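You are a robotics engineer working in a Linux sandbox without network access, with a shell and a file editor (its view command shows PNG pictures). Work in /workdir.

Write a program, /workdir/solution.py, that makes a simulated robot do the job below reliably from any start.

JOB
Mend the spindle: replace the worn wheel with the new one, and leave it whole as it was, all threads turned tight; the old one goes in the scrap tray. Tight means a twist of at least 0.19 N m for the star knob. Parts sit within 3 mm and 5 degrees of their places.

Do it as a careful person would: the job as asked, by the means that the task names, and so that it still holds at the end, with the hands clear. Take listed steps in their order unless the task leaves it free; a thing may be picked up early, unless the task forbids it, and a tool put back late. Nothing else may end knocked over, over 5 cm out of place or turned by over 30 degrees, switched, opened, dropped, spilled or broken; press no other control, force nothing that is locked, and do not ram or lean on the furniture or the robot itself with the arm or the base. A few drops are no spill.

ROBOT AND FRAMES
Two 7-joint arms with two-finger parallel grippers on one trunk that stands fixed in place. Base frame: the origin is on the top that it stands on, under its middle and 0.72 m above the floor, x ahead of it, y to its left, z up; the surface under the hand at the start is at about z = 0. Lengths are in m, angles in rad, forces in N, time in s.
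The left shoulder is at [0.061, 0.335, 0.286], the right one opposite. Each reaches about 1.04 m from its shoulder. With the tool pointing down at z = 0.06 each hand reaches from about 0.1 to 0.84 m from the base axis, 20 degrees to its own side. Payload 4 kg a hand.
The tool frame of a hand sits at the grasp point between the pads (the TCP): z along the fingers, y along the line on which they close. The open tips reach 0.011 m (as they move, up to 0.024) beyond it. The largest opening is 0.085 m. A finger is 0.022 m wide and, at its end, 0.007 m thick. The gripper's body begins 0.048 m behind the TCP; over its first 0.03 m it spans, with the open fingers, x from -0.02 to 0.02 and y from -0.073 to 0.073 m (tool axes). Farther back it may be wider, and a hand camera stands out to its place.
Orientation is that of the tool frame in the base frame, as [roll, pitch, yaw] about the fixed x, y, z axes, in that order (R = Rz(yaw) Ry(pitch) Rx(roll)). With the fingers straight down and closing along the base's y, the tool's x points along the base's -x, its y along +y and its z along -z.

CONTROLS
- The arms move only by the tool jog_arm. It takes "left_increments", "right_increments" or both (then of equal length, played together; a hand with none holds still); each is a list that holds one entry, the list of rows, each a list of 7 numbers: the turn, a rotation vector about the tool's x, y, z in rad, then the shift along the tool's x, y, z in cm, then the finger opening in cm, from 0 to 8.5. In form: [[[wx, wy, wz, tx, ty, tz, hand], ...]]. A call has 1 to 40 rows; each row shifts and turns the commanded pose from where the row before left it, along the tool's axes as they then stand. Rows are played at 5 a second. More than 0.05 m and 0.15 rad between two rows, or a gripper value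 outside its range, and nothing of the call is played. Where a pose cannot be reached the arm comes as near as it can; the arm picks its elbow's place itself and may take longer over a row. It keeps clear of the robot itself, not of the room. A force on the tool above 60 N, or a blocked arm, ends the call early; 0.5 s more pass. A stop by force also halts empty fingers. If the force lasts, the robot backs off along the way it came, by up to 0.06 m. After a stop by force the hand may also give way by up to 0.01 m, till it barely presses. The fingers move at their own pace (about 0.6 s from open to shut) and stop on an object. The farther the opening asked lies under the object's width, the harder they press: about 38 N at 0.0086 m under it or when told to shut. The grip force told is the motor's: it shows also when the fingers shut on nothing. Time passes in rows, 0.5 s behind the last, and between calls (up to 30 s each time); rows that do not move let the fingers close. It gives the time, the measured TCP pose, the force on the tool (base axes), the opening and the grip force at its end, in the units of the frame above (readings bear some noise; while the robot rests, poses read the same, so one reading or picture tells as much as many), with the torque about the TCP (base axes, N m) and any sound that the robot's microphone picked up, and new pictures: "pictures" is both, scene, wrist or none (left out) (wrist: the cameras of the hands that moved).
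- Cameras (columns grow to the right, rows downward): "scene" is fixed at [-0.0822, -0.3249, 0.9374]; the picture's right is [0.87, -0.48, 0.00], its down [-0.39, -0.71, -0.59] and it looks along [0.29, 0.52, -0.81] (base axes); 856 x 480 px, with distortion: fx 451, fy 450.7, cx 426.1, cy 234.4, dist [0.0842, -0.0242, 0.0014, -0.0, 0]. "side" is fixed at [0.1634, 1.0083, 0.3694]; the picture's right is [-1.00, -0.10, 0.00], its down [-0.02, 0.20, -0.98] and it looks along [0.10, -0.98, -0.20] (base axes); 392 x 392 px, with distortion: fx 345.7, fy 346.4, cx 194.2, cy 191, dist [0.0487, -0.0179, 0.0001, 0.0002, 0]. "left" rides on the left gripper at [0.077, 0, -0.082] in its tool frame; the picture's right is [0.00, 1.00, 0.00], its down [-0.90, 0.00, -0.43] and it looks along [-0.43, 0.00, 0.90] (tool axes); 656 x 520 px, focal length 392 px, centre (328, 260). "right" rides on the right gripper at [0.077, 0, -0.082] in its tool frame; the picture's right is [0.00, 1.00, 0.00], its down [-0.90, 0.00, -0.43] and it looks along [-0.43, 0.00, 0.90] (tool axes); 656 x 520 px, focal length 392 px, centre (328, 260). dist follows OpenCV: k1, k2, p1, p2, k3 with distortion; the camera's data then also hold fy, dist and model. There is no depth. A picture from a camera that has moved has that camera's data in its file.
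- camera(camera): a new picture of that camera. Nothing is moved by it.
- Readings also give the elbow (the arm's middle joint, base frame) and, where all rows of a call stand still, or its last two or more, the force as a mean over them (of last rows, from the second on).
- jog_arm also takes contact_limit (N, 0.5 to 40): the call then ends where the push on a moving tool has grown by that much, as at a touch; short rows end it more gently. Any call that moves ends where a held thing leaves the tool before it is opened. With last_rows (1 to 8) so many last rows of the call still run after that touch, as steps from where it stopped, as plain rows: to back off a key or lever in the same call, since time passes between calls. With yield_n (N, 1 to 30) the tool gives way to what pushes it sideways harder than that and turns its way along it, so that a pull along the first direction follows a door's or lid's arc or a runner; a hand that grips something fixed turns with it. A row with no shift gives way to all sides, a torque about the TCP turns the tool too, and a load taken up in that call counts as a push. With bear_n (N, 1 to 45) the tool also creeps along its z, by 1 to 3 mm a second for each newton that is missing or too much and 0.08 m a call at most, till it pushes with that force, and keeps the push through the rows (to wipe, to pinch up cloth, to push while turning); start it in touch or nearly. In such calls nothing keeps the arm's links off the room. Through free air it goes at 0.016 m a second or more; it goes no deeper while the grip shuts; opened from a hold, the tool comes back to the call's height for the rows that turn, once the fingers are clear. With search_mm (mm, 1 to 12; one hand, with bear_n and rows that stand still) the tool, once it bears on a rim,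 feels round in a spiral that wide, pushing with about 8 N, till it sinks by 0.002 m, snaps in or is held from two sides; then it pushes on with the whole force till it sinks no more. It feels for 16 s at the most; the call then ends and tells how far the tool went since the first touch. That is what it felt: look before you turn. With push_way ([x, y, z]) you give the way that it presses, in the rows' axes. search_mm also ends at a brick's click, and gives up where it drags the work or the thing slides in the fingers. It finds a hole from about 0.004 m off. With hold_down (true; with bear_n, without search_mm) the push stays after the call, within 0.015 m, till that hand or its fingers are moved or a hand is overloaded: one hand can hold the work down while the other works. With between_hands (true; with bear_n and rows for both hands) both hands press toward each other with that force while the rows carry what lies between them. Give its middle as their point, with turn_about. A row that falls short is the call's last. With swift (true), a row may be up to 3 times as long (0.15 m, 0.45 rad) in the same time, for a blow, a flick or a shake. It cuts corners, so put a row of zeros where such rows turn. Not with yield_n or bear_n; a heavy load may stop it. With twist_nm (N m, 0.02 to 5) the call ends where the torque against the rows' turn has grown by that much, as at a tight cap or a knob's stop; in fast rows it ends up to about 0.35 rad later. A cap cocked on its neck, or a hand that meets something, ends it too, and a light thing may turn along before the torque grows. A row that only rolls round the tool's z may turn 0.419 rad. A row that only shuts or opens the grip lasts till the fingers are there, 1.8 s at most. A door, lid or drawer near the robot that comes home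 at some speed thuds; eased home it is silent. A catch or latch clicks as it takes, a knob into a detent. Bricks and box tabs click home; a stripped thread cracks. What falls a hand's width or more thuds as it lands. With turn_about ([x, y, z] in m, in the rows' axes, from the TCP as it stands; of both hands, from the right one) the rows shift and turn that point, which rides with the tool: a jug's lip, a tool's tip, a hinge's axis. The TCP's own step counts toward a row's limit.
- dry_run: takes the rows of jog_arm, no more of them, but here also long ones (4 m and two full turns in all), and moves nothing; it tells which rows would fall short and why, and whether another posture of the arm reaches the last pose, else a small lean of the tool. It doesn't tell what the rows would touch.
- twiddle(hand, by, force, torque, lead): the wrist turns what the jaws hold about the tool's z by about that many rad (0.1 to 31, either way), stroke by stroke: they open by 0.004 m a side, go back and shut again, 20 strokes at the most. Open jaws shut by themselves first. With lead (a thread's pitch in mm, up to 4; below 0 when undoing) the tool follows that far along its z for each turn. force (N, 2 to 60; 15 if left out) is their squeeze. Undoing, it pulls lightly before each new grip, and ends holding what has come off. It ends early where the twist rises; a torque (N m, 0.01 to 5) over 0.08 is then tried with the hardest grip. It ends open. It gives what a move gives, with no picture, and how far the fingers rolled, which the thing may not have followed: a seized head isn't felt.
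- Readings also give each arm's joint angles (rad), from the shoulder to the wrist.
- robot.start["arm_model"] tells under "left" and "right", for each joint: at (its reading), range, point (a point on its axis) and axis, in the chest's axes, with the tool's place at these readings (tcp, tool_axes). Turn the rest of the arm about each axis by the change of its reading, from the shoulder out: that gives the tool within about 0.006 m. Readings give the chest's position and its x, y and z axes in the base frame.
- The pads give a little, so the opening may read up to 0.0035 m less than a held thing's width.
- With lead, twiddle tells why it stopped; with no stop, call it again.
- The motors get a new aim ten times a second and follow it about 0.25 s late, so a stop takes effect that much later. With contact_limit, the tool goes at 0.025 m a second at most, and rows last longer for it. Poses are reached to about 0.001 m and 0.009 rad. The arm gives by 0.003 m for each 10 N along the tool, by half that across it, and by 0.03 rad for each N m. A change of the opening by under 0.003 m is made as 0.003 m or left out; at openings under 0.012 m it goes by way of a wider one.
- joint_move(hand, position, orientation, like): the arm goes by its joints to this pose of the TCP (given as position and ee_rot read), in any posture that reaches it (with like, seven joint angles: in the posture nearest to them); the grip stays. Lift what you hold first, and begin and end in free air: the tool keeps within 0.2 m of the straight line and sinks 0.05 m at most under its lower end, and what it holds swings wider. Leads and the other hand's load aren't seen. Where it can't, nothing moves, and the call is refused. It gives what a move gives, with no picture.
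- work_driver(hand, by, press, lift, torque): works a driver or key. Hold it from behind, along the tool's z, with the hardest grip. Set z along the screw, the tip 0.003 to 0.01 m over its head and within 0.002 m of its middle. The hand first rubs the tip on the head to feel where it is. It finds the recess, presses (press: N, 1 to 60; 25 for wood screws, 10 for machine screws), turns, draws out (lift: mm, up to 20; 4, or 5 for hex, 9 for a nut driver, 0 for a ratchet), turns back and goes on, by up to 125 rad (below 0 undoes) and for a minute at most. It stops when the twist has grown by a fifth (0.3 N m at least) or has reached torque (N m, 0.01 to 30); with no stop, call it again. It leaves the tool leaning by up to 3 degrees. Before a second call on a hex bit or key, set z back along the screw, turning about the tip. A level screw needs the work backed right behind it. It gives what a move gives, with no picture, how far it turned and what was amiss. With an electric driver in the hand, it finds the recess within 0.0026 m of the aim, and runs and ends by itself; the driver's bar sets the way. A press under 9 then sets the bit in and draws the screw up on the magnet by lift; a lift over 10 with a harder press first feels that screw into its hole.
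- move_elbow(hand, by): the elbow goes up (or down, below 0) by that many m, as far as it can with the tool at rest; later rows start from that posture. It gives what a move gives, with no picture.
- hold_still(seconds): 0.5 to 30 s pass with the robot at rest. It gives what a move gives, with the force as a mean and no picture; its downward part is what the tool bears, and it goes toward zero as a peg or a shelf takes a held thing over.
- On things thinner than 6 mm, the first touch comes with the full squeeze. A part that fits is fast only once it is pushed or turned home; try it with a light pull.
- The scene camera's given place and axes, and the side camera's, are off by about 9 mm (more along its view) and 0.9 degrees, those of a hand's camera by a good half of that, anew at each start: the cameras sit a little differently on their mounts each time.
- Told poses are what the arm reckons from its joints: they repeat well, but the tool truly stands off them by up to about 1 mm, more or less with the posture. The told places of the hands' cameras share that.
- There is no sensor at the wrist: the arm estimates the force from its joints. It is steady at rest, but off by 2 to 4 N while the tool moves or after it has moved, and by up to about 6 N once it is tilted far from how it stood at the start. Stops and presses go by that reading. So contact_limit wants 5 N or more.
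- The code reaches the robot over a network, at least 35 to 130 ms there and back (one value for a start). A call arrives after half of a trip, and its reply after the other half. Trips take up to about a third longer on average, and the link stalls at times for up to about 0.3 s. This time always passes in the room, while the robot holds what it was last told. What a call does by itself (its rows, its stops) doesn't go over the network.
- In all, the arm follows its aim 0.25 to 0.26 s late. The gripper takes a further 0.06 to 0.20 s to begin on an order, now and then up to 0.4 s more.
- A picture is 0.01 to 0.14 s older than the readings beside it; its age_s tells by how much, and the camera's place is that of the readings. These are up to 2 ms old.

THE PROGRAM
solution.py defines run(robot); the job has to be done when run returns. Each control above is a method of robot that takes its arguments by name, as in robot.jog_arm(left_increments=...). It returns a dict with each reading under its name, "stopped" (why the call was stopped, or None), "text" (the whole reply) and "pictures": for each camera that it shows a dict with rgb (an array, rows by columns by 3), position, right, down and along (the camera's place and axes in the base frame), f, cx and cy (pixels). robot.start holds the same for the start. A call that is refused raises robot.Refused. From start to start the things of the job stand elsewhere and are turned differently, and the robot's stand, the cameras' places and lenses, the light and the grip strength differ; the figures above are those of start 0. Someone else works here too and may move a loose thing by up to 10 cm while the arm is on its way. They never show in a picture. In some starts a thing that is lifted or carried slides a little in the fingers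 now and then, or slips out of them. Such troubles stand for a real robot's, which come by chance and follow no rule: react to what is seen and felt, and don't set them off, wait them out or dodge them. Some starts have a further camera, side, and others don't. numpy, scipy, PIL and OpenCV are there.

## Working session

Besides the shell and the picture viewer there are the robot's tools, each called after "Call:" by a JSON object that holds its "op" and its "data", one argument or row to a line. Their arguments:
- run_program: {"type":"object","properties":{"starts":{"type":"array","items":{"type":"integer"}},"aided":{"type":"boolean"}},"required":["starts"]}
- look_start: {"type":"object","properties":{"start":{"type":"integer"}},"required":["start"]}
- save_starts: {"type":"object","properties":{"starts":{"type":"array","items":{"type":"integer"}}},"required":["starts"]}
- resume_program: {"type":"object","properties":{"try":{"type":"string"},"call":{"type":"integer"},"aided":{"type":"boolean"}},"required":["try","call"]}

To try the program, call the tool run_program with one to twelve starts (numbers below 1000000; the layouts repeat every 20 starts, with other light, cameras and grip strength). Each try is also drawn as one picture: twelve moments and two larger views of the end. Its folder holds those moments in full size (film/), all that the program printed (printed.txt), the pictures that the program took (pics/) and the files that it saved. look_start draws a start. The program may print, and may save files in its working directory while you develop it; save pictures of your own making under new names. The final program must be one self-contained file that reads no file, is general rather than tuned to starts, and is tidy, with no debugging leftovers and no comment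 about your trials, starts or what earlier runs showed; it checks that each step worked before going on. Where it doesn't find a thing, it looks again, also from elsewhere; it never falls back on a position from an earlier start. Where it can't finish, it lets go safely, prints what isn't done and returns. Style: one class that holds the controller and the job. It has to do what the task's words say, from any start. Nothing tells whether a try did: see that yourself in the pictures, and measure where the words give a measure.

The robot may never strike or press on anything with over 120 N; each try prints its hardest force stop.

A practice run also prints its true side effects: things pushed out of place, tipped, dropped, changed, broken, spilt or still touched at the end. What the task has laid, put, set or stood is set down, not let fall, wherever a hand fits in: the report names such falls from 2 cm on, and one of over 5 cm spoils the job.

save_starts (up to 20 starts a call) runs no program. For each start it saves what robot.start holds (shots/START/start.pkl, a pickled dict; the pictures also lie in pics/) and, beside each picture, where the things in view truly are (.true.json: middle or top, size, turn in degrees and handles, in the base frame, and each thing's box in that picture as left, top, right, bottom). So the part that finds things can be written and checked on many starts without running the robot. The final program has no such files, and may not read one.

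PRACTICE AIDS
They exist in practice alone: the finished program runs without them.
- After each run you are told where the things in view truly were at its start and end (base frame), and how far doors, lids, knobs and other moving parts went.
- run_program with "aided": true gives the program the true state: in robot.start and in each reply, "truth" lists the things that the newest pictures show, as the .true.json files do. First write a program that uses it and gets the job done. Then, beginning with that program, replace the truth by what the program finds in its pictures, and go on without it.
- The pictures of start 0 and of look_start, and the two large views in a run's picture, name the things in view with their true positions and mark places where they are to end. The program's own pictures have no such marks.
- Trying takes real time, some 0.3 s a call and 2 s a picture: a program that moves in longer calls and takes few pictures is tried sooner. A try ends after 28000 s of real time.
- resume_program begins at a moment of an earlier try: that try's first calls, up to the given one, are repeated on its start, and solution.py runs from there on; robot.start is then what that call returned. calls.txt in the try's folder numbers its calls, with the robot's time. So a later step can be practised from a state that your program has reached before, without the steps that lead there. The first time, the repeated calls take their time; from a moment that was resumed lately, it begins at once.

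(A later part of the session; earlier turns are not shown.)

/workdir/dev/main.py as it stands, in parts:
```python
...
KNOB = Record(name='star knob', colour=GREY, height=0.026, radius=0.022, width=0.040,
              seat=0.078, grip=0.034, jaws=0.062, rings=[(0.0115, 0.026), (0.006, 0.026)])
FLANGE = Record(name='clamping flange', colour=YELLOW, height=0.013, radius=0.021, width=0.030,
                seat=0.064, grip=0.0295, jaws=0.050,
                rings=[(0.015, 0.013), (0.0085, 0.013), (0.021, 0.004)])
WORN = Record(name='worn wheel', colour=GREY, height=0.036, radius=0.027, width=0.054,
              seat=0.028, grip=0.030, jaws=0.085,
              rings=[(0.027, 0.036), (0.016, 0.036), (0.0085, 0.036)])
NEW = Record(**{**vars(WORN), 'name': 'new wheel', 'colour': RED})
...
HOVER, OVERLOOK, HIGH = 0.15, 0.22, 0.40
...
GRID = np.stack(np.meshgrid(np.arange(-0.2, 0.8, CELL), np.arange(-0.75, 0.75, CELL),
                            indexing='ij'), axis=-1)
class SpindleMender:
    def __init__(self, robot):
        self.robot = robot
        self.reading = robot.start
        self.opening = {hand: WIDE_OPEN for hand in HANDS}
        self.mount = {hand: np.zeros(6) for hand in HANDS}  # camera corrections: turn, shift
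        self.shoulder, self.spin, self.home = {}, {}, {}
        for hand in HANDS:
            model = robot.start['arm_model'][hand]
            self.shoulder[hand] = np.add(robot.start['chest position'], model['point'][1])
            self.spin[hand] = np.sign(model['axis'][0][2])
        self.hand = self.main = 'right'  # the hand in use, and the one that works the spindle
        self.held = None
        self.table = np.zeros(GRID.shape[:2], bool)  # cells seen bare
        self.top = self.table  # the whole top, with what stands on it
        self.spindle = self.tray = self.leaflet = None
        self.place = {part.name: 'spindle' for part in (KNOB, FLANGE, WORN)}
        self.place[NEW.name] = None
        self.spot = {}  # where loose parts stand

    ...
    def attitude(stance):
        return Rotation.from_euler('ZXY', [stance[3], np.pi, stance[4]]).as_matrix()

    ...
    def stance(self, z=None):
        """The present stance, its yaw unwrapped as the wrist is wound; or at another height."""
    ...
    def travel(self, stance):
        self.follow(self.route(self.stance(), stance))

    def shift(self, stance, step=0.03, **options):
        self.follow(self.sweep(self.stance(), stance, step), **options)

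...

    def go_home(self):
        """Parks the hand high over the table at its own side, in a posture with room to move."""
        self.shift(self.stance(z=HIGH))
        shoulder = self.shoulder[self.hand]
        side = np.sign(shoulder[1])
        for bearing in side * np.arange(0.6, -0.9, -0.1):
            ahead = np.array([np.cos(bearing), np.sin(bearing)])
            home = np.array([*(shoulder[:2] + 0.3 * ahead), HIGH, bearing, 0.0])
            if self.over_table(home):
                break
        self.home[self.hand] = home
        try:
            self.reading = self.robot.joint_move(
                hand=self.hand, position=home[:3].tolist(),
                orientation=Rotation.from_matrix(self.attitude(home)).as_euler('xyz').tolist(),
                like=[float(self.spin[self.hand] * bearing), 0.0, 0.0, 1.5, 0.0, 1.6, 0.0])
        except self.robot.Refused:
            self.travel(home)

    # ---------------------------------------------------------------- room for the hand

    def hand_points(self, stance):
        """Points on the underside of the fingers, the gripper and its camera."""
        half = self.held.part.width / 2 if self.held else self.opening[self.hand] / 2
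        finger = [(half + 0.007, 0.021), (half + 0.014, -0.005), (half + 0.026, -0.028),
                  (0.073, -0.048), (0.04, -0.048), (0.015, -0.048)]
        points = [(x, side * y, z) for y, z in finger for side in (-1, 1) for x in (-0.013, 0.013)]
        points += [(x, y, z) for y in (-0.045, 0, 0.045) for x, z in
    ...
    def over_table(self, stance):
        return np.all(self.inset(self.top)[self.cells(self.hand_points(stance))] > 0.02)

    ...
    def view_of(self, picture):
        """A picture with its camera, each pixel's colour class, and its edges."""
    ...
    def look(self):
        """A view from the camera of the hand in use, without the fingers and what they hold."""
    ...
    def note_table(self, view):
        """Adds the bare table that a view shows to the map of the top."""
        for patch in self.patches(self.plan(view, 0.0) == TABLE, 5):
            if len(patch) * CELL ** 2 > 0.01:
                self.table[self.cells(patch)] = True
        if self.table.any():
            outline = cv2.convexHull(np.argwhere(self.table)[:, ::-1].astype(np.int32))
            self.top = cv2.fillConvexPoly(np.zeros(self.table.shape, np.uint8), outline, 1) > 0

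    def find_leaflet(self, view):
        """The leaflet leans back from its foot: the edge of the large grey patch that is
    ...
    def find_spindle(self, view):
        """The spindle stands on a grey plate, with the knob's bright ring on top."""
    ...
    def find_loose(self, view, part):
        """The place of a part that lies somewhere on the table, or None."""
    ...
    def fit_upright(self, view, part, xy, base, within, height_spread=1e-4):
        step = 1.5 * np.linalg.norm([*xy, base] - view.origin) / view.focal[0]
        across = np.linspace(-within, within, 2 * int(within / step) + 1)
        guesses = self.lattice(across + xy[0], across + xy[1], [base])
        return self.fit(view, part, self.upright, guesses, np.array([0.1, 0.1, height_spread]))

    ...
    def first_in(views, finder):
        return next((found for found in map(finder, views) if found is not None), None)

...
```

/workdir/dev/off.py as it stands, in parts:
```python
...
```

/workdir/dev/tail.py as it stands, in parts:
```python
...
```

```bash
            raise RuntimeError(f'the fingers met something beside the {part.name}')
        self.settle(stance)
        self.set_jaws(part.width - 0.012)
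        if not self.jaws_hold(part):
            raise RuntimeError(f'the fingers missed the {part.name}')
        if part is KNOB and self.place[part.name] == 'spindle':
            self.unscrew()
        tilt = round(stance[4], 1)
        self.held = Record(part=part, offset=self.grip_offset(part, tilt), tilt=tilt, grip_tilt=tilt)
        self.spot.pop(part.name, None)
        self.shift(self.stance(z=HOVER), 0.012)

    def twiddle(self, turn, torque):
        """One go of turning the knob on its thread; returns why it ended, or ''."""
        self.reading = self.robot.twiddle(hand=self.hand, by=turn, force=20, torque=torque,
                                          lead=float(np.copysign(PITCH_MM, turn)))
        return self.reading['stopped'] or ''

    def recentre(self):
        """Sets the open hand back on the spindle's axis."""
        self.opening[self.hand] = KNOB.jaws
        stance = self.stance()
        self.settle(np.array([*self.spindle, *stance[2:4], 0.0]))

    def unscrew(self):
        for _ in range(10):
            if 'come off' in self.twiddle(-6.28, 1.0):
                self.opening[self.hand] = KNOB.width - 0.012
                return
            self.recentre()
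        raise RuntimeError('the star knob does not come off')

    # ---------------------------------------------------------------- putting parts

    def holding_stance(self, xy, base, yaw):
        """The stance that stands the held part upright with its underside at (xy, base)."""
        stance = np.array([*xy, base, yaw, self.held.tilt])
        stance[:3] -= self.attitude(stance) @ self.held.offset
        return stance

    def free_spots(self):
        """Bare places near the spindle that both hands can reach, the best first."""
        room = self.inset(self.table)
        for xy in self.spot.values():
            room = np.minimum(room, np.linalg.norm(GRID - xy, axis=-1) - 0.03)
        room = np.minimum(room, np.linalg.norm(GRID - self.tray.centre, axis=-1) - 0.07)
        cost = np.linalg.norm(GRID - self.spindle, axis=-1) + 6 * np.maximum(0.06 - room, 0)
        cost += 6 * np.maximum(0.19 - np.linalg.norm(GRID, axis=-1), 0)
        for hand in {self.hand, self.main} if self.held.part is not WORN else HANDS:
            far = np.linalg.norm(GRID - self.shoulder[hand][:2], axis=-1)
            cost += 6 * np.maximum(abs(far - 0.45) - 0.16, 0)
        cost[room < 0.04] = np.inf
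        for _ in range(8):
            best = np.unravel_index(cost.argmin(), cost.shape)
            if np.isfinite(cost[best]):
                yield GRID[best]
            cost[np.linalg.norm(GRID - GRID[best], axis=-1) < 0.04] = np.inf

    def set_down(self, spots, base, colour):
        """Stands the held part on the first of these spots that is in reach and looks bare."""
        held = self.held
        apart_from = ('tray',) if colour == YELLOW else ()
        for xy in spots:
            stances = self.stances_at(xy, base, held.offset, held.tilt, apart_from)[:5]
            stance = next((s for s in stances if self.can_go(s)), None)
            if stance is None:
                continue
            overlook = np.array([*stance[:2], OVERLOOK, *stance[3:]])
            self.travel(overlook if self.can_go(overlook) else overlook - [0, 0, OVERLOOK - HOVER, 0, 0])
            seen = self.plan(self.look(), base)[np.linalg.norm(GRID - xy, axis=-1) < 0.035]
            if np.mean((seen != colour) & (seen != UNSEEN)) > 0.05:
                if colour == YELLOW:
                    raise RuntimeError('the tray is not where it was')
                self.table[np.linalg.norm(GRID - xy, axis=-1) < 0.02] = False
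                continue
            self.shift(stance + [0, 0, 0.035, 0, 0])
            self.measure_held()
            stance = self.holding_stance(xy, base, stance[3])
            self.shift(stance + [0, 0, 0.015, 0, 0])
            if self.lower(stance, stance[2] - 0.008) > stance[2] + 0.008:
                raise RuntimeError(f'the {held.part.name} met something on its way down')
            self.let_go()
            self.put_on_map(held.part, xy)
            return True
        return False

    def let_go(self):
        """Opens the fingers a little and draws them up and clear."""
        part, self.held = self.held.part, None
        self.set_jaws(part.width + 0.016)
        self.shift(self.stance(z=max(HOVER, self.tool()[0][2])))

    def put_in_tray(self):
        """Returns whether the hand could reach into the tray."""
        slack = np.maximum(self.tray.half - 0.048, 0)
        shifts = [(0, 0), (1, 1), (1, -1), (-1, 1), (-1, -1)]
        return self.set_down([self.tray.centre + (slack * shift) @ self.tray.axes for shift in shifts],
                             TRAY_FLOOR, YELLOW)

    def put_on_spindle(self):
        """Slips the held part on the shaft; returns False if it must be gripped anew for that."""
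        part = self.held.part
        if self.hand != self.main or abs(self.held.tilt) > 0.25:
            return False
        yaw = self.at_spindle(HOVER)[3]
        self.travel(self.holding_stance(self.spindle, SHAFT_TOP + 0.025, yaw))
        if not self.measure_held() or abs(self.held.tilt) > 0.25:
            return False
        if part is KNOB and (abs(self.held.tilt) > 0.05 or abs(self.held.offset[0]) > 0.0012):
            return False
        rest = part.seat + (THREAD_DEPTH if part is KNOB else 0)
        stance = self.holding_stance(self.spindle, rest, yaw)
        self.settle(self.holding_stance(self.spindle, SHAFT_TOP + 0.005, yaw))
        if self.lower(stance, stance[2] - 0.004) > stance[2] + 0.0025:
            raise RuntimeError(f'the {part.name} caught on the shaft')
        self.place[part.name] = 'spindle'
        if part is KNOB:
            self.screw_tight()
        self.let_go()
        return True

    def screw_tight(self):
        for _ in range(10):
            if 'twist' in self.twiddle(6.28, 0.3):
                break
            self.recentre()
        self.tighten()

    def tighten(self):
        """Turns the knob on by small steps till the wrist feels it firmly against its seat."""
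        for _ in range(6):
            self.recentre()
            stance = self.at_spindle(KNOB.seat + KNOB.grip)
            self.shift(stance + [0, 0, 0, 0.05, 0])
            self.settle(stance)
            free = self.reading[self.hand + '_torque'][2]
            self.set_jaws(KNOB.width - 0.015)
            for _ in range(25):
                self.jog([[0, 0, 0.04, 0, 0, 0, self.opening[self.hand] * 100]])
                if self.reading[self.hand + '_torque'][2] - free > TIGHT_NM:
                    return
            self.set_jaws(KNOB.jaws)
        raise RuntimeError('the star knob does not come tight')

    # ---------------------------------------------------------------- the job

    def is_at(self, part, goal):
        """Whether a part has arrived, as a fresh picture shows it."""
        if self.place[part.name] != goal:
            return False
        if goal == 'spindle':
            height = self.height_on_spindle(part)
            if height is None:
                raise RuntimeError(f'the {part.name} is not on the spindle')
            return abs(height) < 0.002
        found = self.measure(self.look(), part, self.spot[part.name], self.base_height(part), 0.015)
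        if found is None:
            raise RuntimeError(f'the {part.name} is not where it was put')
        self.put_on_map(part, found)
        return self.place[part.name] == goal

    def back_off(self):
        """After a mishap: keeps what is still held, else opens the fingers, and rises."""
        if self.held and not self.jaws_hold(self.held.part):
            self.place[self.held.part.name] = None
            self.held = None
        if not self.held:
            self.set_jaws(max(self.reading[self.hand + '_grip_width'] + 0.012, self.opening[self.hand]))
        self.jog(self.rows(self.sweep(self.stance(), self.stance(z=max(HOVER, self.tool()[0][2])), 0.015)))

    def carry(self, part, goal):
        """Gets a part to the 'table', the 'tray' or the 'spindle', by way of the table if need be."""
        barred = set()
        lost = False
        for _ in range(ATTEMPTS):
            try:
                if lost:
                    self.search(part)
                    lost = False
                    if self.place[part.name] == goal != 'spindle' or self.is_at(part, goal):
                        return
                if not self.held:
                    self.take(part, barred)
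                if goal == 'spindle':
                    done = self.put_on_spindle()
                else:
                    done = goal == 'tray' and self.put_in_tray()
                    if goal == 'tray' and not done:
                        barred.add((self.hand, self.held.grip_tilt))
                if not done and not self.set_down(self.free_spots(), 0.0, TABLE):
                    raise RuntimeError(f'there is no place to set the {part.name} down')
                if self.is_at(part, goal):
                    return
            except RuntimeError as trouble:
                print(f'{part.name}: {trouble}')
                self.back_off()
                lost = not self.held
        raise RuntimeError(f'the {part.name} could not be got to the {goal}')

    def mend(self):
        steps = [(KNOB, 'table'), (FLANGE, 'table'), (WORN, 'tray'),
                 (NEW, 'spindle'), (FLANGE, 'spindle'), (KNOB, 'spindle')]
        try:
            for picture in self.robot.start['pictures'].values():
                self.note_table(self.view_of(picture))
            for self.hand in HANDS:
                self.go_home()
            self.table = np.zeros_like(self.table)
            self.survey()
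            self.choose_main_hand()
            self.calibrate()
            while steps:
                self.carry(*steps[0])
                steps.pop(0)
            self.travel(self.home[self.hand])
            print('The spindle is mended and the worn wheel is in the scrap tray.')
        except (RuntimeError, self.robot.Refused) as trouble:
            print(f'Stopped: {trouble}. Not done:',
                  ', '.join(f'{part.name} to the {goal}' for part, goal in steps))


def run(robot):
    SpindleMender(robot).mend()
E
cat > dev/tail.py <<'E'


# ======================= dev harness =======================
import builtins, time, traceback, pickle
np.set_printoptions(precision=4, suppress=True, linewidth=200)
LOG = open('log.txt', 'w')
def log(*a): builtins.print(*a, file=LOG, flush=True)
def print(*a, **k):
    builtins.print(*a, **k); log('PRINT', *a)
class Spy:
    def __init__(s, robot):
        s._r = robot; s.start = robot.start; s.Refused = robot.Refused; s.n = 0; s.truth = {}; s.t = 0; s.m = None
        s._note(robot.start)
    def _note(s, r):
        s.t = r.get('time_s', s.t)
        for x in r.get('truth') or []:
            if 'centre' in x:
                new = (np.array(x['centre']), x['tilt'], x['yaw']); old = s.truth.get(x['name'])
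                held = s.m and s.m.held and s.m.held.part.name == x['name']
                if old and not held and (np.linalg.norm(old[0] - new[0]) > 0.004 or abs(old[1] - new[1]) > 4):
                    log('   !!MOVED', x['name'], old, '->', new)
                s.truth[x['name']] = new
    def __getattr__(s, name):
        f = getattr(s._r, name)
        def call(**k):
            s.n += 1
            try: r = f(**k)
            except s.Refused as e:
                log(f'  #{s.n} {name} REFUSED', str(e)[:200]); raise
            s._note(r)
            if name == 'dry_run':
                if 'every row' not in r['text']: log(f'  #{s.n} dry:', r['text'][:150].replace('\n', ' '))
            elif name != 'camera':
                h = k.get('hand') or ('left' if 'left_increments' in k else 'right')
                extra = [x for x in r['text'].split('\n') if not x.startswith(('left_', 'right_', 'time_s', 'chest')) and 'joints allow' not in x]
                ih = ''
                if s.m.held and s.m.held.part.name in s.truth:
                    c, tl, _ = s.truth[s.m.held.part.name]
                    R = Rotation.from_euler('xyz', r[h + '_ee_rot']).as_matrix()
                    ih = f" inhand={(R.T @ (c - r[h + '_position']) * 1000).round(1)} tilt={tl}"
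                log(f"  #{s.n} t={s.t:.0f} {name[:4]} {h[0]} p={np.array(r[h + '_position'])} w={r[h + '_grip_width']} F={r[h + '_contact_force']} Tz={r[h + '_torque'][2]} q={np.round(r[h + '_joint angles'], 1)}{ih}", extra or '')
            return r
        return call
def brief(v):
    if isinstance(v, Record):
        if hasattr(v, 'colour') and hasattr(v, 'name'): return v.name
        if hasattr(v, 'shade'): return 'view'
        if hasattr(v, 'share'): return f'fit {v.values} share {v.share:.2f}'
        return str({k: brief(x) for k, x in vars(v).items()})
    if callable(v) or hasattr(v, '__next__') or (isinstance(v, np.ndarray) and v.size > 12): return '.'
    return str(v)
def traced(name):
    f = getattr(SpindleMender, name)
    def g(self, *a, **k):
        if name in ENTER: log(f'>{name}', *map(brief, a))
        out = f(self, *a, **k)
        if name not in ENTER or out is not None: log(f'<{name}', *([brief(x) for x in a if brief(x) not in ('.', 'view')][:1]), '=', brief(out))
        if name == 'calibrate': log('CAL', self.hand, self.mount[self.hand], 'spindle', self.spindle, 'true', self.robot.truth.get('star knob'))
        if name == 'survey': log('SURVEY', self.spindle, brief(self.tray), self.spot, brief(self.leaflet), '\n  TRUE', self.robot.truth)
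        if name == 'measure_held': log('HELD', brief(self.held))
        return out
    setattr(SpindleMender, name, g)
ENTER = ['go_home', 'survey', 'calibrate', 'carry', 'take', 'set_down', 'put_on_spindle', 'search', 'tighten', 'back_off']
for _n in ENTER + ['fit', 'measure_held', 'height_on_spindle', 'plan_grip', 'is_at', 'find_loose']: traced(_n)
def run(robot):
    spy = Spy(robot); m = SpindleMender(spy); spy.m = m
    try:
        m.mend()
    except Exception:
        log(traceback.format_exc()); builtins.print('CRASH', traceback.format_exc()[-400:])
    log('END t', spy.t, 'calls', spy.n, spy.truth)
E
cat > dev/off.py <<'E'
import sys,pickle,json,glob,time; sys.path.insert(0,'/workdir/dev')
from main import *
np.set_printoptions(precision=4,suppress=True,linewidth=200)
class Fake:
    Refused=KeyError
    def __init__(s,k): s.start=pickle.load(open(f'/workdir/shots/{k%20}/start.pkl','rb'))
def mk(k=0): return SpindleMender(Fake(k))
def load(f):
    d=pickle.load(open(f,'rb')); return d['pic'],{x['name']:np.array(x['centre']) for x in d['truth'] if 'centre' in x},d['read']
def loadpng(f):
    p=json.load(open(f[:-4]+'.json')); p['rgb']=cv2.imread(f)[:,:,::-1].copy(); return p
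PAL=np.array([[0,0,0],[60,110,150],[160,160,160],[0,0,255],[0,230,230],[255,0,255]],np.uint8)
E
cat > dev/t1.py <<'E'
from off import *
ims=[]
for k in range(20):
    m=mk(k); t=time.time()
    for p in m.robot.start['pictures'].values(): m.note_table(m.view_of(p))
    im=np.dstack([m.table*120+m.top*60]*3).astype(np.uint8); out=[]
    for m.hand in HANDS:
        sh=m.shoulder[m.hand]; side=np.sign(sh[1])
        for b in side*np.arange(0.6,-0.9,-0.1):
            home=np.array([*(sh[:2]+0.3*np.array([np.cos(b),np.sin(b)])),HIGH,b,0])
            if m.over_table(home): break
        out.append(round(b,1)); im[m.cells(m.hand_points(home))]=(0,0,255); c=m.cells(sh); cv2.circle(im,(int(c[1]),int(c[0])),20,(0,255,0),2)
    print(k,out,round(time.time()-t,1),end='; ')
    im=np.ascontiguousarray(im[::-1,::-1]); cv2.putText(im,str(k),(5,40),0,1.4,(0,255,255),3); ims.append(cv2.resize(im,None,fx=.5,fy=.5,interpolation=cv2.INTER_AREA))
cv2.imwrite('/workdir/v.png',np.vstack([np.hstack(ims[i:i+5]) for i in range(0,20,5)]))
E
cd dev && python3 t1.py
```

```text
0 [np.float64(0.6), np.float64(-0.3)] 0.4; 1 [np.float64(-0.3), np.float64(-0.6)] 0.4; 2 [np.float64(0.6), np.float64(-0.3)] 0.3; 3 [np.float64(0.6), np.float64(-0.6)] 0.3; 4 [np.float64(0.6), np.float64(-0.5)] 0.4; 5 [np.float64(0.2), np.float64(-0.6)] 0.4; 6 [np.float64(0.1), np.float64(-0.6)] 0.4; 7 [np.float64(0.6), np.float64(-0.5)] 0.4; 8 [np.float64(0.5), np.float64(-0.4)] 0.4; 9 [np.float64(-0.3), np.float64(-0.4)] 0.3; 10 [np.float64(0.6), np.float64(-0.2)] 0.3; 11 [np.float64(0.3), np.float64(-0.4)] 0.3; 12 [np.float64(0.3), np.float64(-0.4)] 0.4; 13 [np.float64(0.4), np.float64(-0.6)] 0.4; 14 [np.float64(0.2), np.float64(-0.5)] 0.4; 15 [np.float64(0.4), np.float64(-0.6)] 0.4; 16 [np.float64(0.4), np.float64(-0.6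)] 0.4; 17 [np.float64(0.6), np.float64(-0.5)] 0.4; 18 [np.float64(0.6), np.float64(-0.5)] 0.4; 19 [np.float64(0.4), np.float64(-0.6)] 0.4; 
```

View /workdir/v.png

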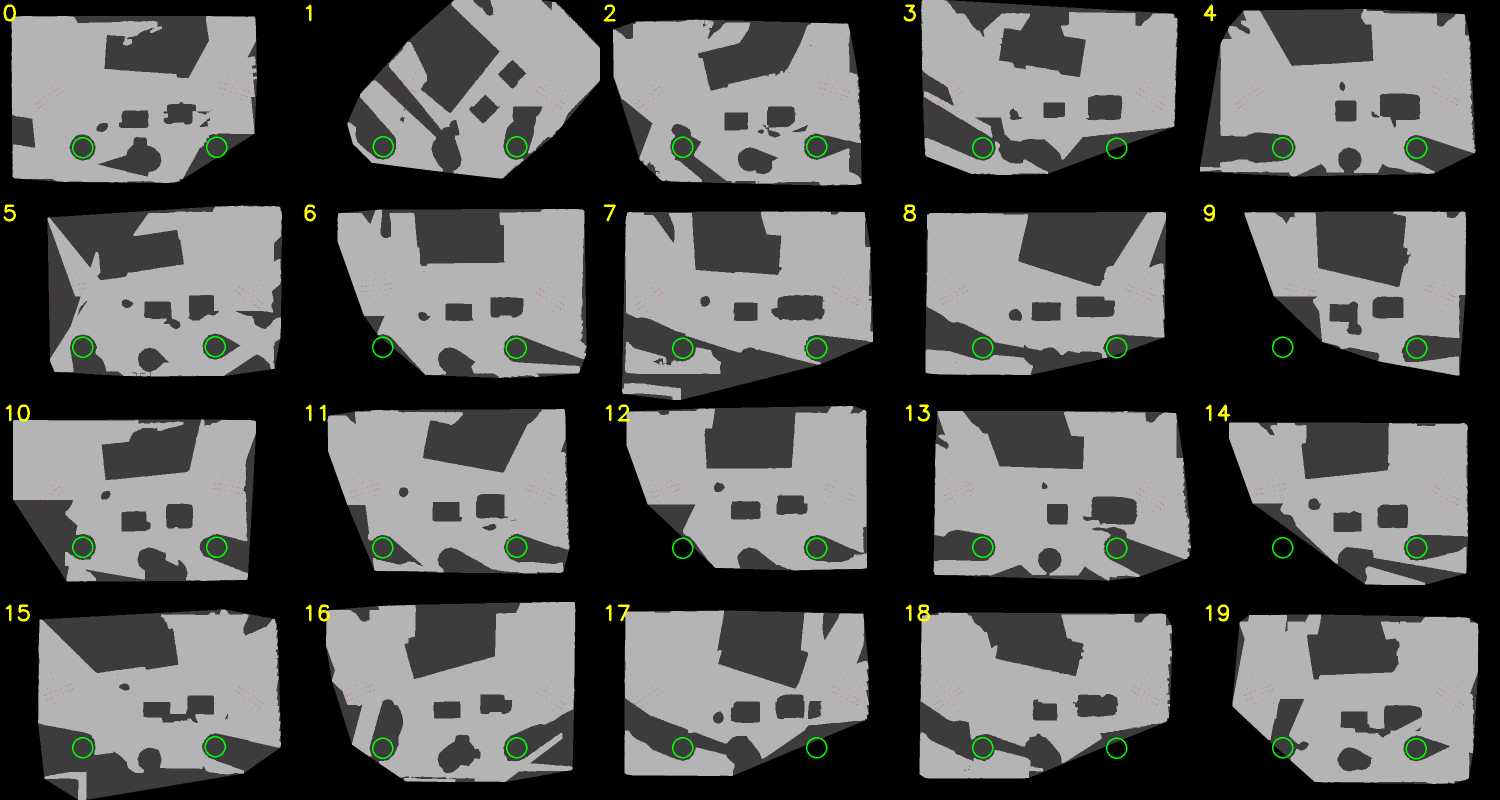

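```bash
cd /workdir/dev && python3 - <<'E'
s=open('main.py').read()
s=s.replace("""        if self.table.any():
            outline = cv2.convexHull(np.argwhere(self.table)[:, ::-1].astype(np.int32))
            self.top = cv2.fillConvexPoly(np.zeros(self.table.shape, np.uint8), outline, 1) > 0
""","""        outline = cv2.convexHull(np.argwhere(self.table | self.top)[:, ::-1].astype(np.int32))
        self.top = cv2.fillConvexPoly(np.zeros(self.top.shape, np.uint8), outline, 1) > 0
""")
s=s.replace("""        self.top = self.table  # the whole top, with what stands on it
""","""        self.top = np.any([np.linalg.norm(GRID - shoulder[:2], axis=-1) < 0.08
                           for shoulder in self.shoulder.values()], axis=0)  # all of the top
""")
s=s.replace("self.shoulder, self.spin, self.home = {}, {}, {}","self.shoulder, self.spin = {}, {}")
s=s.replace("self.travel(self.home[self.hand])","self.travel(self.home())")
a=s.index("    def go_home(self):"); b=s.index("    # ---------------------------------------------------------------- room for the hand")
s=s[:a]+'''    def home(self):
        """A stance high up, as far to the hand's own side as the table goes."""
        shoulder = self.shoulder[self.hand]
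        for bearing in np.sign(shoulder[1]) * np.arange(0.6, -0.9, -0.1):
            ahead = np.array([np.cos(bearing), np.sin(bearing)])
            home = np.array([*(shoulder[:2] + 0.3 * ahead), HIGH, bearing, 0.0])
            if self.over_table(home):
                break
        return home

    def go_home(self):
        """Parks the hand with its joints mid-range, so that it has room to move from there."""
        self.shift(self.stance(z=HIGH))
        home = self.home()
        try:
            self.reading = self.robot.joint_move(
                hand=self.hand, position=home[:3].tolist(),
                orientation=Rotation.from_matrix(self.attitude(home)).as_euler('xyz').tolist(),
                like=[float(self.spin[self.hand] * home[3]), 0.0, 0.0, 1.5, 0.0, 1.6, 0.0])
        except self.robot.Refused:
            self.travel(home)

'''+s[b:]
open('main.py','w').write(s)
E
cat > t2.py <<'E'
from off import *
for k in (1,2,18,19):
    m=mk(k)
    for p in m.robot.start['pictures'].values(): m.note_table(m.view_of(p))
    m.table=np.zeros_like(m.table); views=[]
    for n in ('right_b','left_b','right_a'):
        pic,T,_=load(f'../runs/010_start{k}/{n}.pkl')
        m.robot.camera=lambda camera:{'pictures':{camera:pic}}
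        v=m.look(); views.append(v); m.note_table(v)
        if n=='right_b': T0=T
    t=time.time()
    L=[m.find_leaflet(v) for v in views]
    print(k,[(l.foot,l.axes[0],round(l.seen,3)) for l in L if l],T0['leaflet'])
    m.leaflet=max([l for l in L if l],key=lambda l:l.seen)
    print('  spindle',[m.find_spindle(v) for v in views],T0['star knob'])
    m.spindle=m.first_in(views,m.find_spindle)
    print('  tray',[(x.centre,x.half) if x else None for x in map(m.find_tray,views)],T0.get('scrap tray'))
    print('  wheel',[m.find_loose(v,NEW) for v in views],T0.get('new wheel'),time.time()-t)
# radii
m=mk(0)
def radial(f,name,part,r0,h):
    pic,T,rd=load(f); v=m.view_of(pic); c=T[name].copy(); c[2]-=part.height/2
    fit=m.fit_upright(v,part,c[:2],c[2],0.012)
    out=[]
    for i,(r,hh) in enumerate(part.rings):
        e=fit.edges[36*i:36*i+36]; d=np.c_[(e-v.centre)/v.focal,np.ones(36)]@v.axes
        P=v.origin+d*((c[2]+hh-v.origin[2])/d[:,2])[:,None]
        rr=np.linalg.norm(P[:,:2]-fit.values[:2],axis=1); out.append((round(np.median(rr)*1000,2),round(fit.good[36*i:36*i+36].mean(),2)))
    print(f[8:],name,'err mm',((fit.values-c)*1000).round(1),'share %.2f'%fit.share,[tuple(map(float,o)) for o in out])
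for f,n,p in [('002_start0/a1','star knob',KNOB),('002_start0/a2','star knob',KNOB),('002_start0/a3','star knob',KNOB),('002_start0/a4','star knob',KNOB),('004_start0/c2','star knob',KNOB),('004_start0/c0','star knob',KNOB),('004_start0/c4','clamping flange',FLANGE),('005_start0/f2','clamping flange',FLANGE),('006_start0/g5','clamping flange',FLANGE),('006_start0/g6','clamping flange',FLANGE),('005_start0/f4','worn wheel',WORN),('005_start0/f6','worn wheel',WORN),('005_start0/f8','worn wheel',WORN),('006_start0/g1','new wheel',NEW),('006_start0/g3','new wheel',NEW),('006_start0/g4','new wheel',NEW),('011_start4/l0','new wheel',NEW),('011_start24/l0','new wheel',NEW),('011_start32/c0','new wheel',NEW)]:
    radial('../runs/'+f+'.pkl',n,p,0,0)
E
python3 t2.py 2>&1 | sed 's/array//g;s/np.float64//g' | cut -c1-260
```

```text
1 [(([0.2962, 0.15  ]), ([ 0.8555, -0.5178]), (0.333)), (([ 0.2713, -0.0375]), ([0.6508, 0.7593]), (0.161)), (([0.2962, 0.1475]), ([ 0.8514, -0.5245]), (0.329))] [ 0.421 -0.048  0.133]
  spindle [([ 0.2392, -0.168 ]), None, ([ 0.2394, -0.1679])] [ 0.228 -0.168  0.091]
  tray [(([ 0.4069, -0.2981]), ([0.0557, 0.0672])), None, (([ 0.4087, -0.3   ]), ([0.0557, 0.0698]))] None
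  wheel [([ 0.6255, -0.0602]), ([ 0.1238, -0.0175]), ([ 0.6303, -0.0595])] [ 0.117 -0.02   0.018] 1.2173988819122314
2 [(([ 0.405 , -0.0512]), ([0.9706, 0.2405]), (0.291)), (([0.3875, 0.0138]), ([0.9705, 0.2411]), (0.415)), (([0.3912, 0.01  ]), ([0.9708, 0.2398]), (0.427))] [0.49  0.023 0.133]
  spindle [([0.1836, 0.0782]), ([0.1844, 0.0758]), ([0.1834, 0.0775])] [0.193 0.07  0.091]
  tray [(([ 0.2087, -0.1437]), ([0.0662, 0.0562])), (([ 0.2112, -0.1413]), ([0.0562, 0.0687])), (([ 0.2075, -0.1412]), ([0.0662, 0.055 ]))] [ 0.218 -0.15   0.013]
  wheel [([0.1462, 0.355 ]), ([0.14  , 0.3787]), None] [0.155 0.366 0.018] 1.1946921348571777
18 [(([ 0.4288, -0.0225]), ([ 0.9713, -0.2377]), (0.242)), (([0.4462, 0.0487]), ([ 0.9764, -0.216 ]), (0.289)), (([ 0.43  , -0.0175]), ([ 0.9713, -0.2379]), (0.252))] [0.548 0.049 0.133]
  spindle [([0.2335, 0.0169]), ([0.2406, 0.02  ]), ([0.2329, 0.0167])] [0.243 0.02  0.091]
  tray [(([ 0.2587, -0.2025]), ([0.0675, 0.0562])), (([ 0.2625, -0.1937]), ([0.0662, 0.0525])), (([ 0.2575, -0.2012]), ([0.055 , 0.0662]))] [ 0.268 -0.2    0.013]
  wheel [([0.0955, 0.0378]), ([0.105, 0.04 ]), ([0.1087, 0.0375])] [0.108 0.04  0.018] 1.199904441833496
19 [(([ 0.4087, -0.0512]), ([0.9996, 0.0265]), (0.283)), (([0.4062, 0.0438]), ([0.9989, 0.0458]), (0.273)), (([ 0.4075, -0.0312]), ([0.9994, 0.0347]), (0.433))] [ 0.503 -0.022  0.133]
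  spindle [([ 0.1861, -0.0346]), ([ 0.1973, -0.0325]), ([ 0.1846, -0.0345])] [ 0.193 -0.03   0.091]
  tray [(([ 0.2113, -0.2562]), ([0.0712, 0.0563])), (([ 0.2225, -0.2475]), ([0.07 , 0.055])), (([ 0.2087, -0.255 ]), ([0.0562, 0.07  ]))] None
  wheel [([0.0525, 0.2237]), ([0.0669, 0.2156]), None] [0.063 0.222 0.018] 1.162297010421753
002_start0/a1.pkl star knob err mm [ 3.4 -0.9  0. ] share 0.78 [(12.17, 0.61), (6.22, 0.94)]
002_start0/a2.pkl star knob err mm [ 4.6 -1.2  0. ] share 0.58 [(12.07, 0.36), (6.22, 0.81)]
002_start0/a3.pkl star knob err mm [ 1.  -1.1  5. ] share 1.00 [(12.57, 1.0), (7.23, 1.0)]
002_start0/a4.pkl star knob err mm [4.1 2.6 0. ] share 0.90 [(12.08, 0.81), (6.09, 1.0)]
004_start0/c2.pkl star knob err mm [ 5.1 -0.7  0. ] share 0.58 [(12.16, 0.22), (6.25, 0.94)]
004_start0/c0.pkl star knob err mm [ 1.7 -1.4  4.1] share 1.00 [(12.64, 1.0), (7.28, 1.0)]
004_start0/c4.pkl clamping flange err mm [ 4.5 -0.9 -0. ] share 0.74 [(15.11, 0.64), (8.32, 0.75), (20.96, 0.83)]
005_start0/f2.pkl clamping flange err mm [ 4.5 -0.7 -0. ] share 0.84 [(14.86, 0.92), (8.35, 0.89), (20.86, 0.72)]
006_start0/g5.pkl clamping flange err mm [ 6.1  1.3 -1.1] share 0.76 [(14.85, 0.81), (8.51, 1.0), (21.36, 0.47)]
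006_start0/g6.pkl clamping flange err mm [ 3.9  1.4 -0. ] share 0.79 [(15.07, 0.69), (8.3, 0.78), (20.96, 0.89)]
005_start0/f4.pkl worn wheel err mm [ 3.4 -0.9 -0. ] share 0.51 [(26.87, 0.78), (16.24, 0.5), (7.87, 0.25)]
005_start0/f6.pkl worn wheel err mm [ 6.1 -0.7 -0. ] share 0.38 [(26.67, 0.31), (16.74, 0.03), (8.62, 0.81)]
005_start0/f8.pkl worn wheel err mm [ 4.3 -0.6  0. ] share 0.55 [(26.8, 0.47), (16.66, 0.17), (8.45, 1.0)]
006_start0/g1.pkl new wheel err mm [ 4.2  3.1 -0. ] share 0.42 [(26.5, 0.25), (16.69, 0.0), (8.53, 1.0)]
006_start0/g3.pkl new wheel err mm [4.9 1.  0. ] share 0.37 [(26.32, 0.11), (16.66, 0.0), (8.56, 1.0)]
006_start0/g4.pkl new wheel err mm [ 4.6  0.4 -0. ] share 0.32 [(26.28, 0.25), (16.81, 0.06), (8.34, 0.67)]
011_start4/l0.pkl new wheel err mm [-5.4  1.1 -0. ] share 0.48 [(25.84, 0.08), (16.47, 0.36), (8.36, 1.0)]
011_start24/l0.pkl new wheel err mm [-0.9  1.7 -0. ] share 0.53 [(25.72, 0.14), (16.19, 0.78), (8.2, 0.67)]
011_start32/c0.pkl new wheel err mm [-11.1  -0.7  -0. ] share 0.44 [(26.78, 0.17), (16.08, 0.67), (8.15, 0.47)]
```

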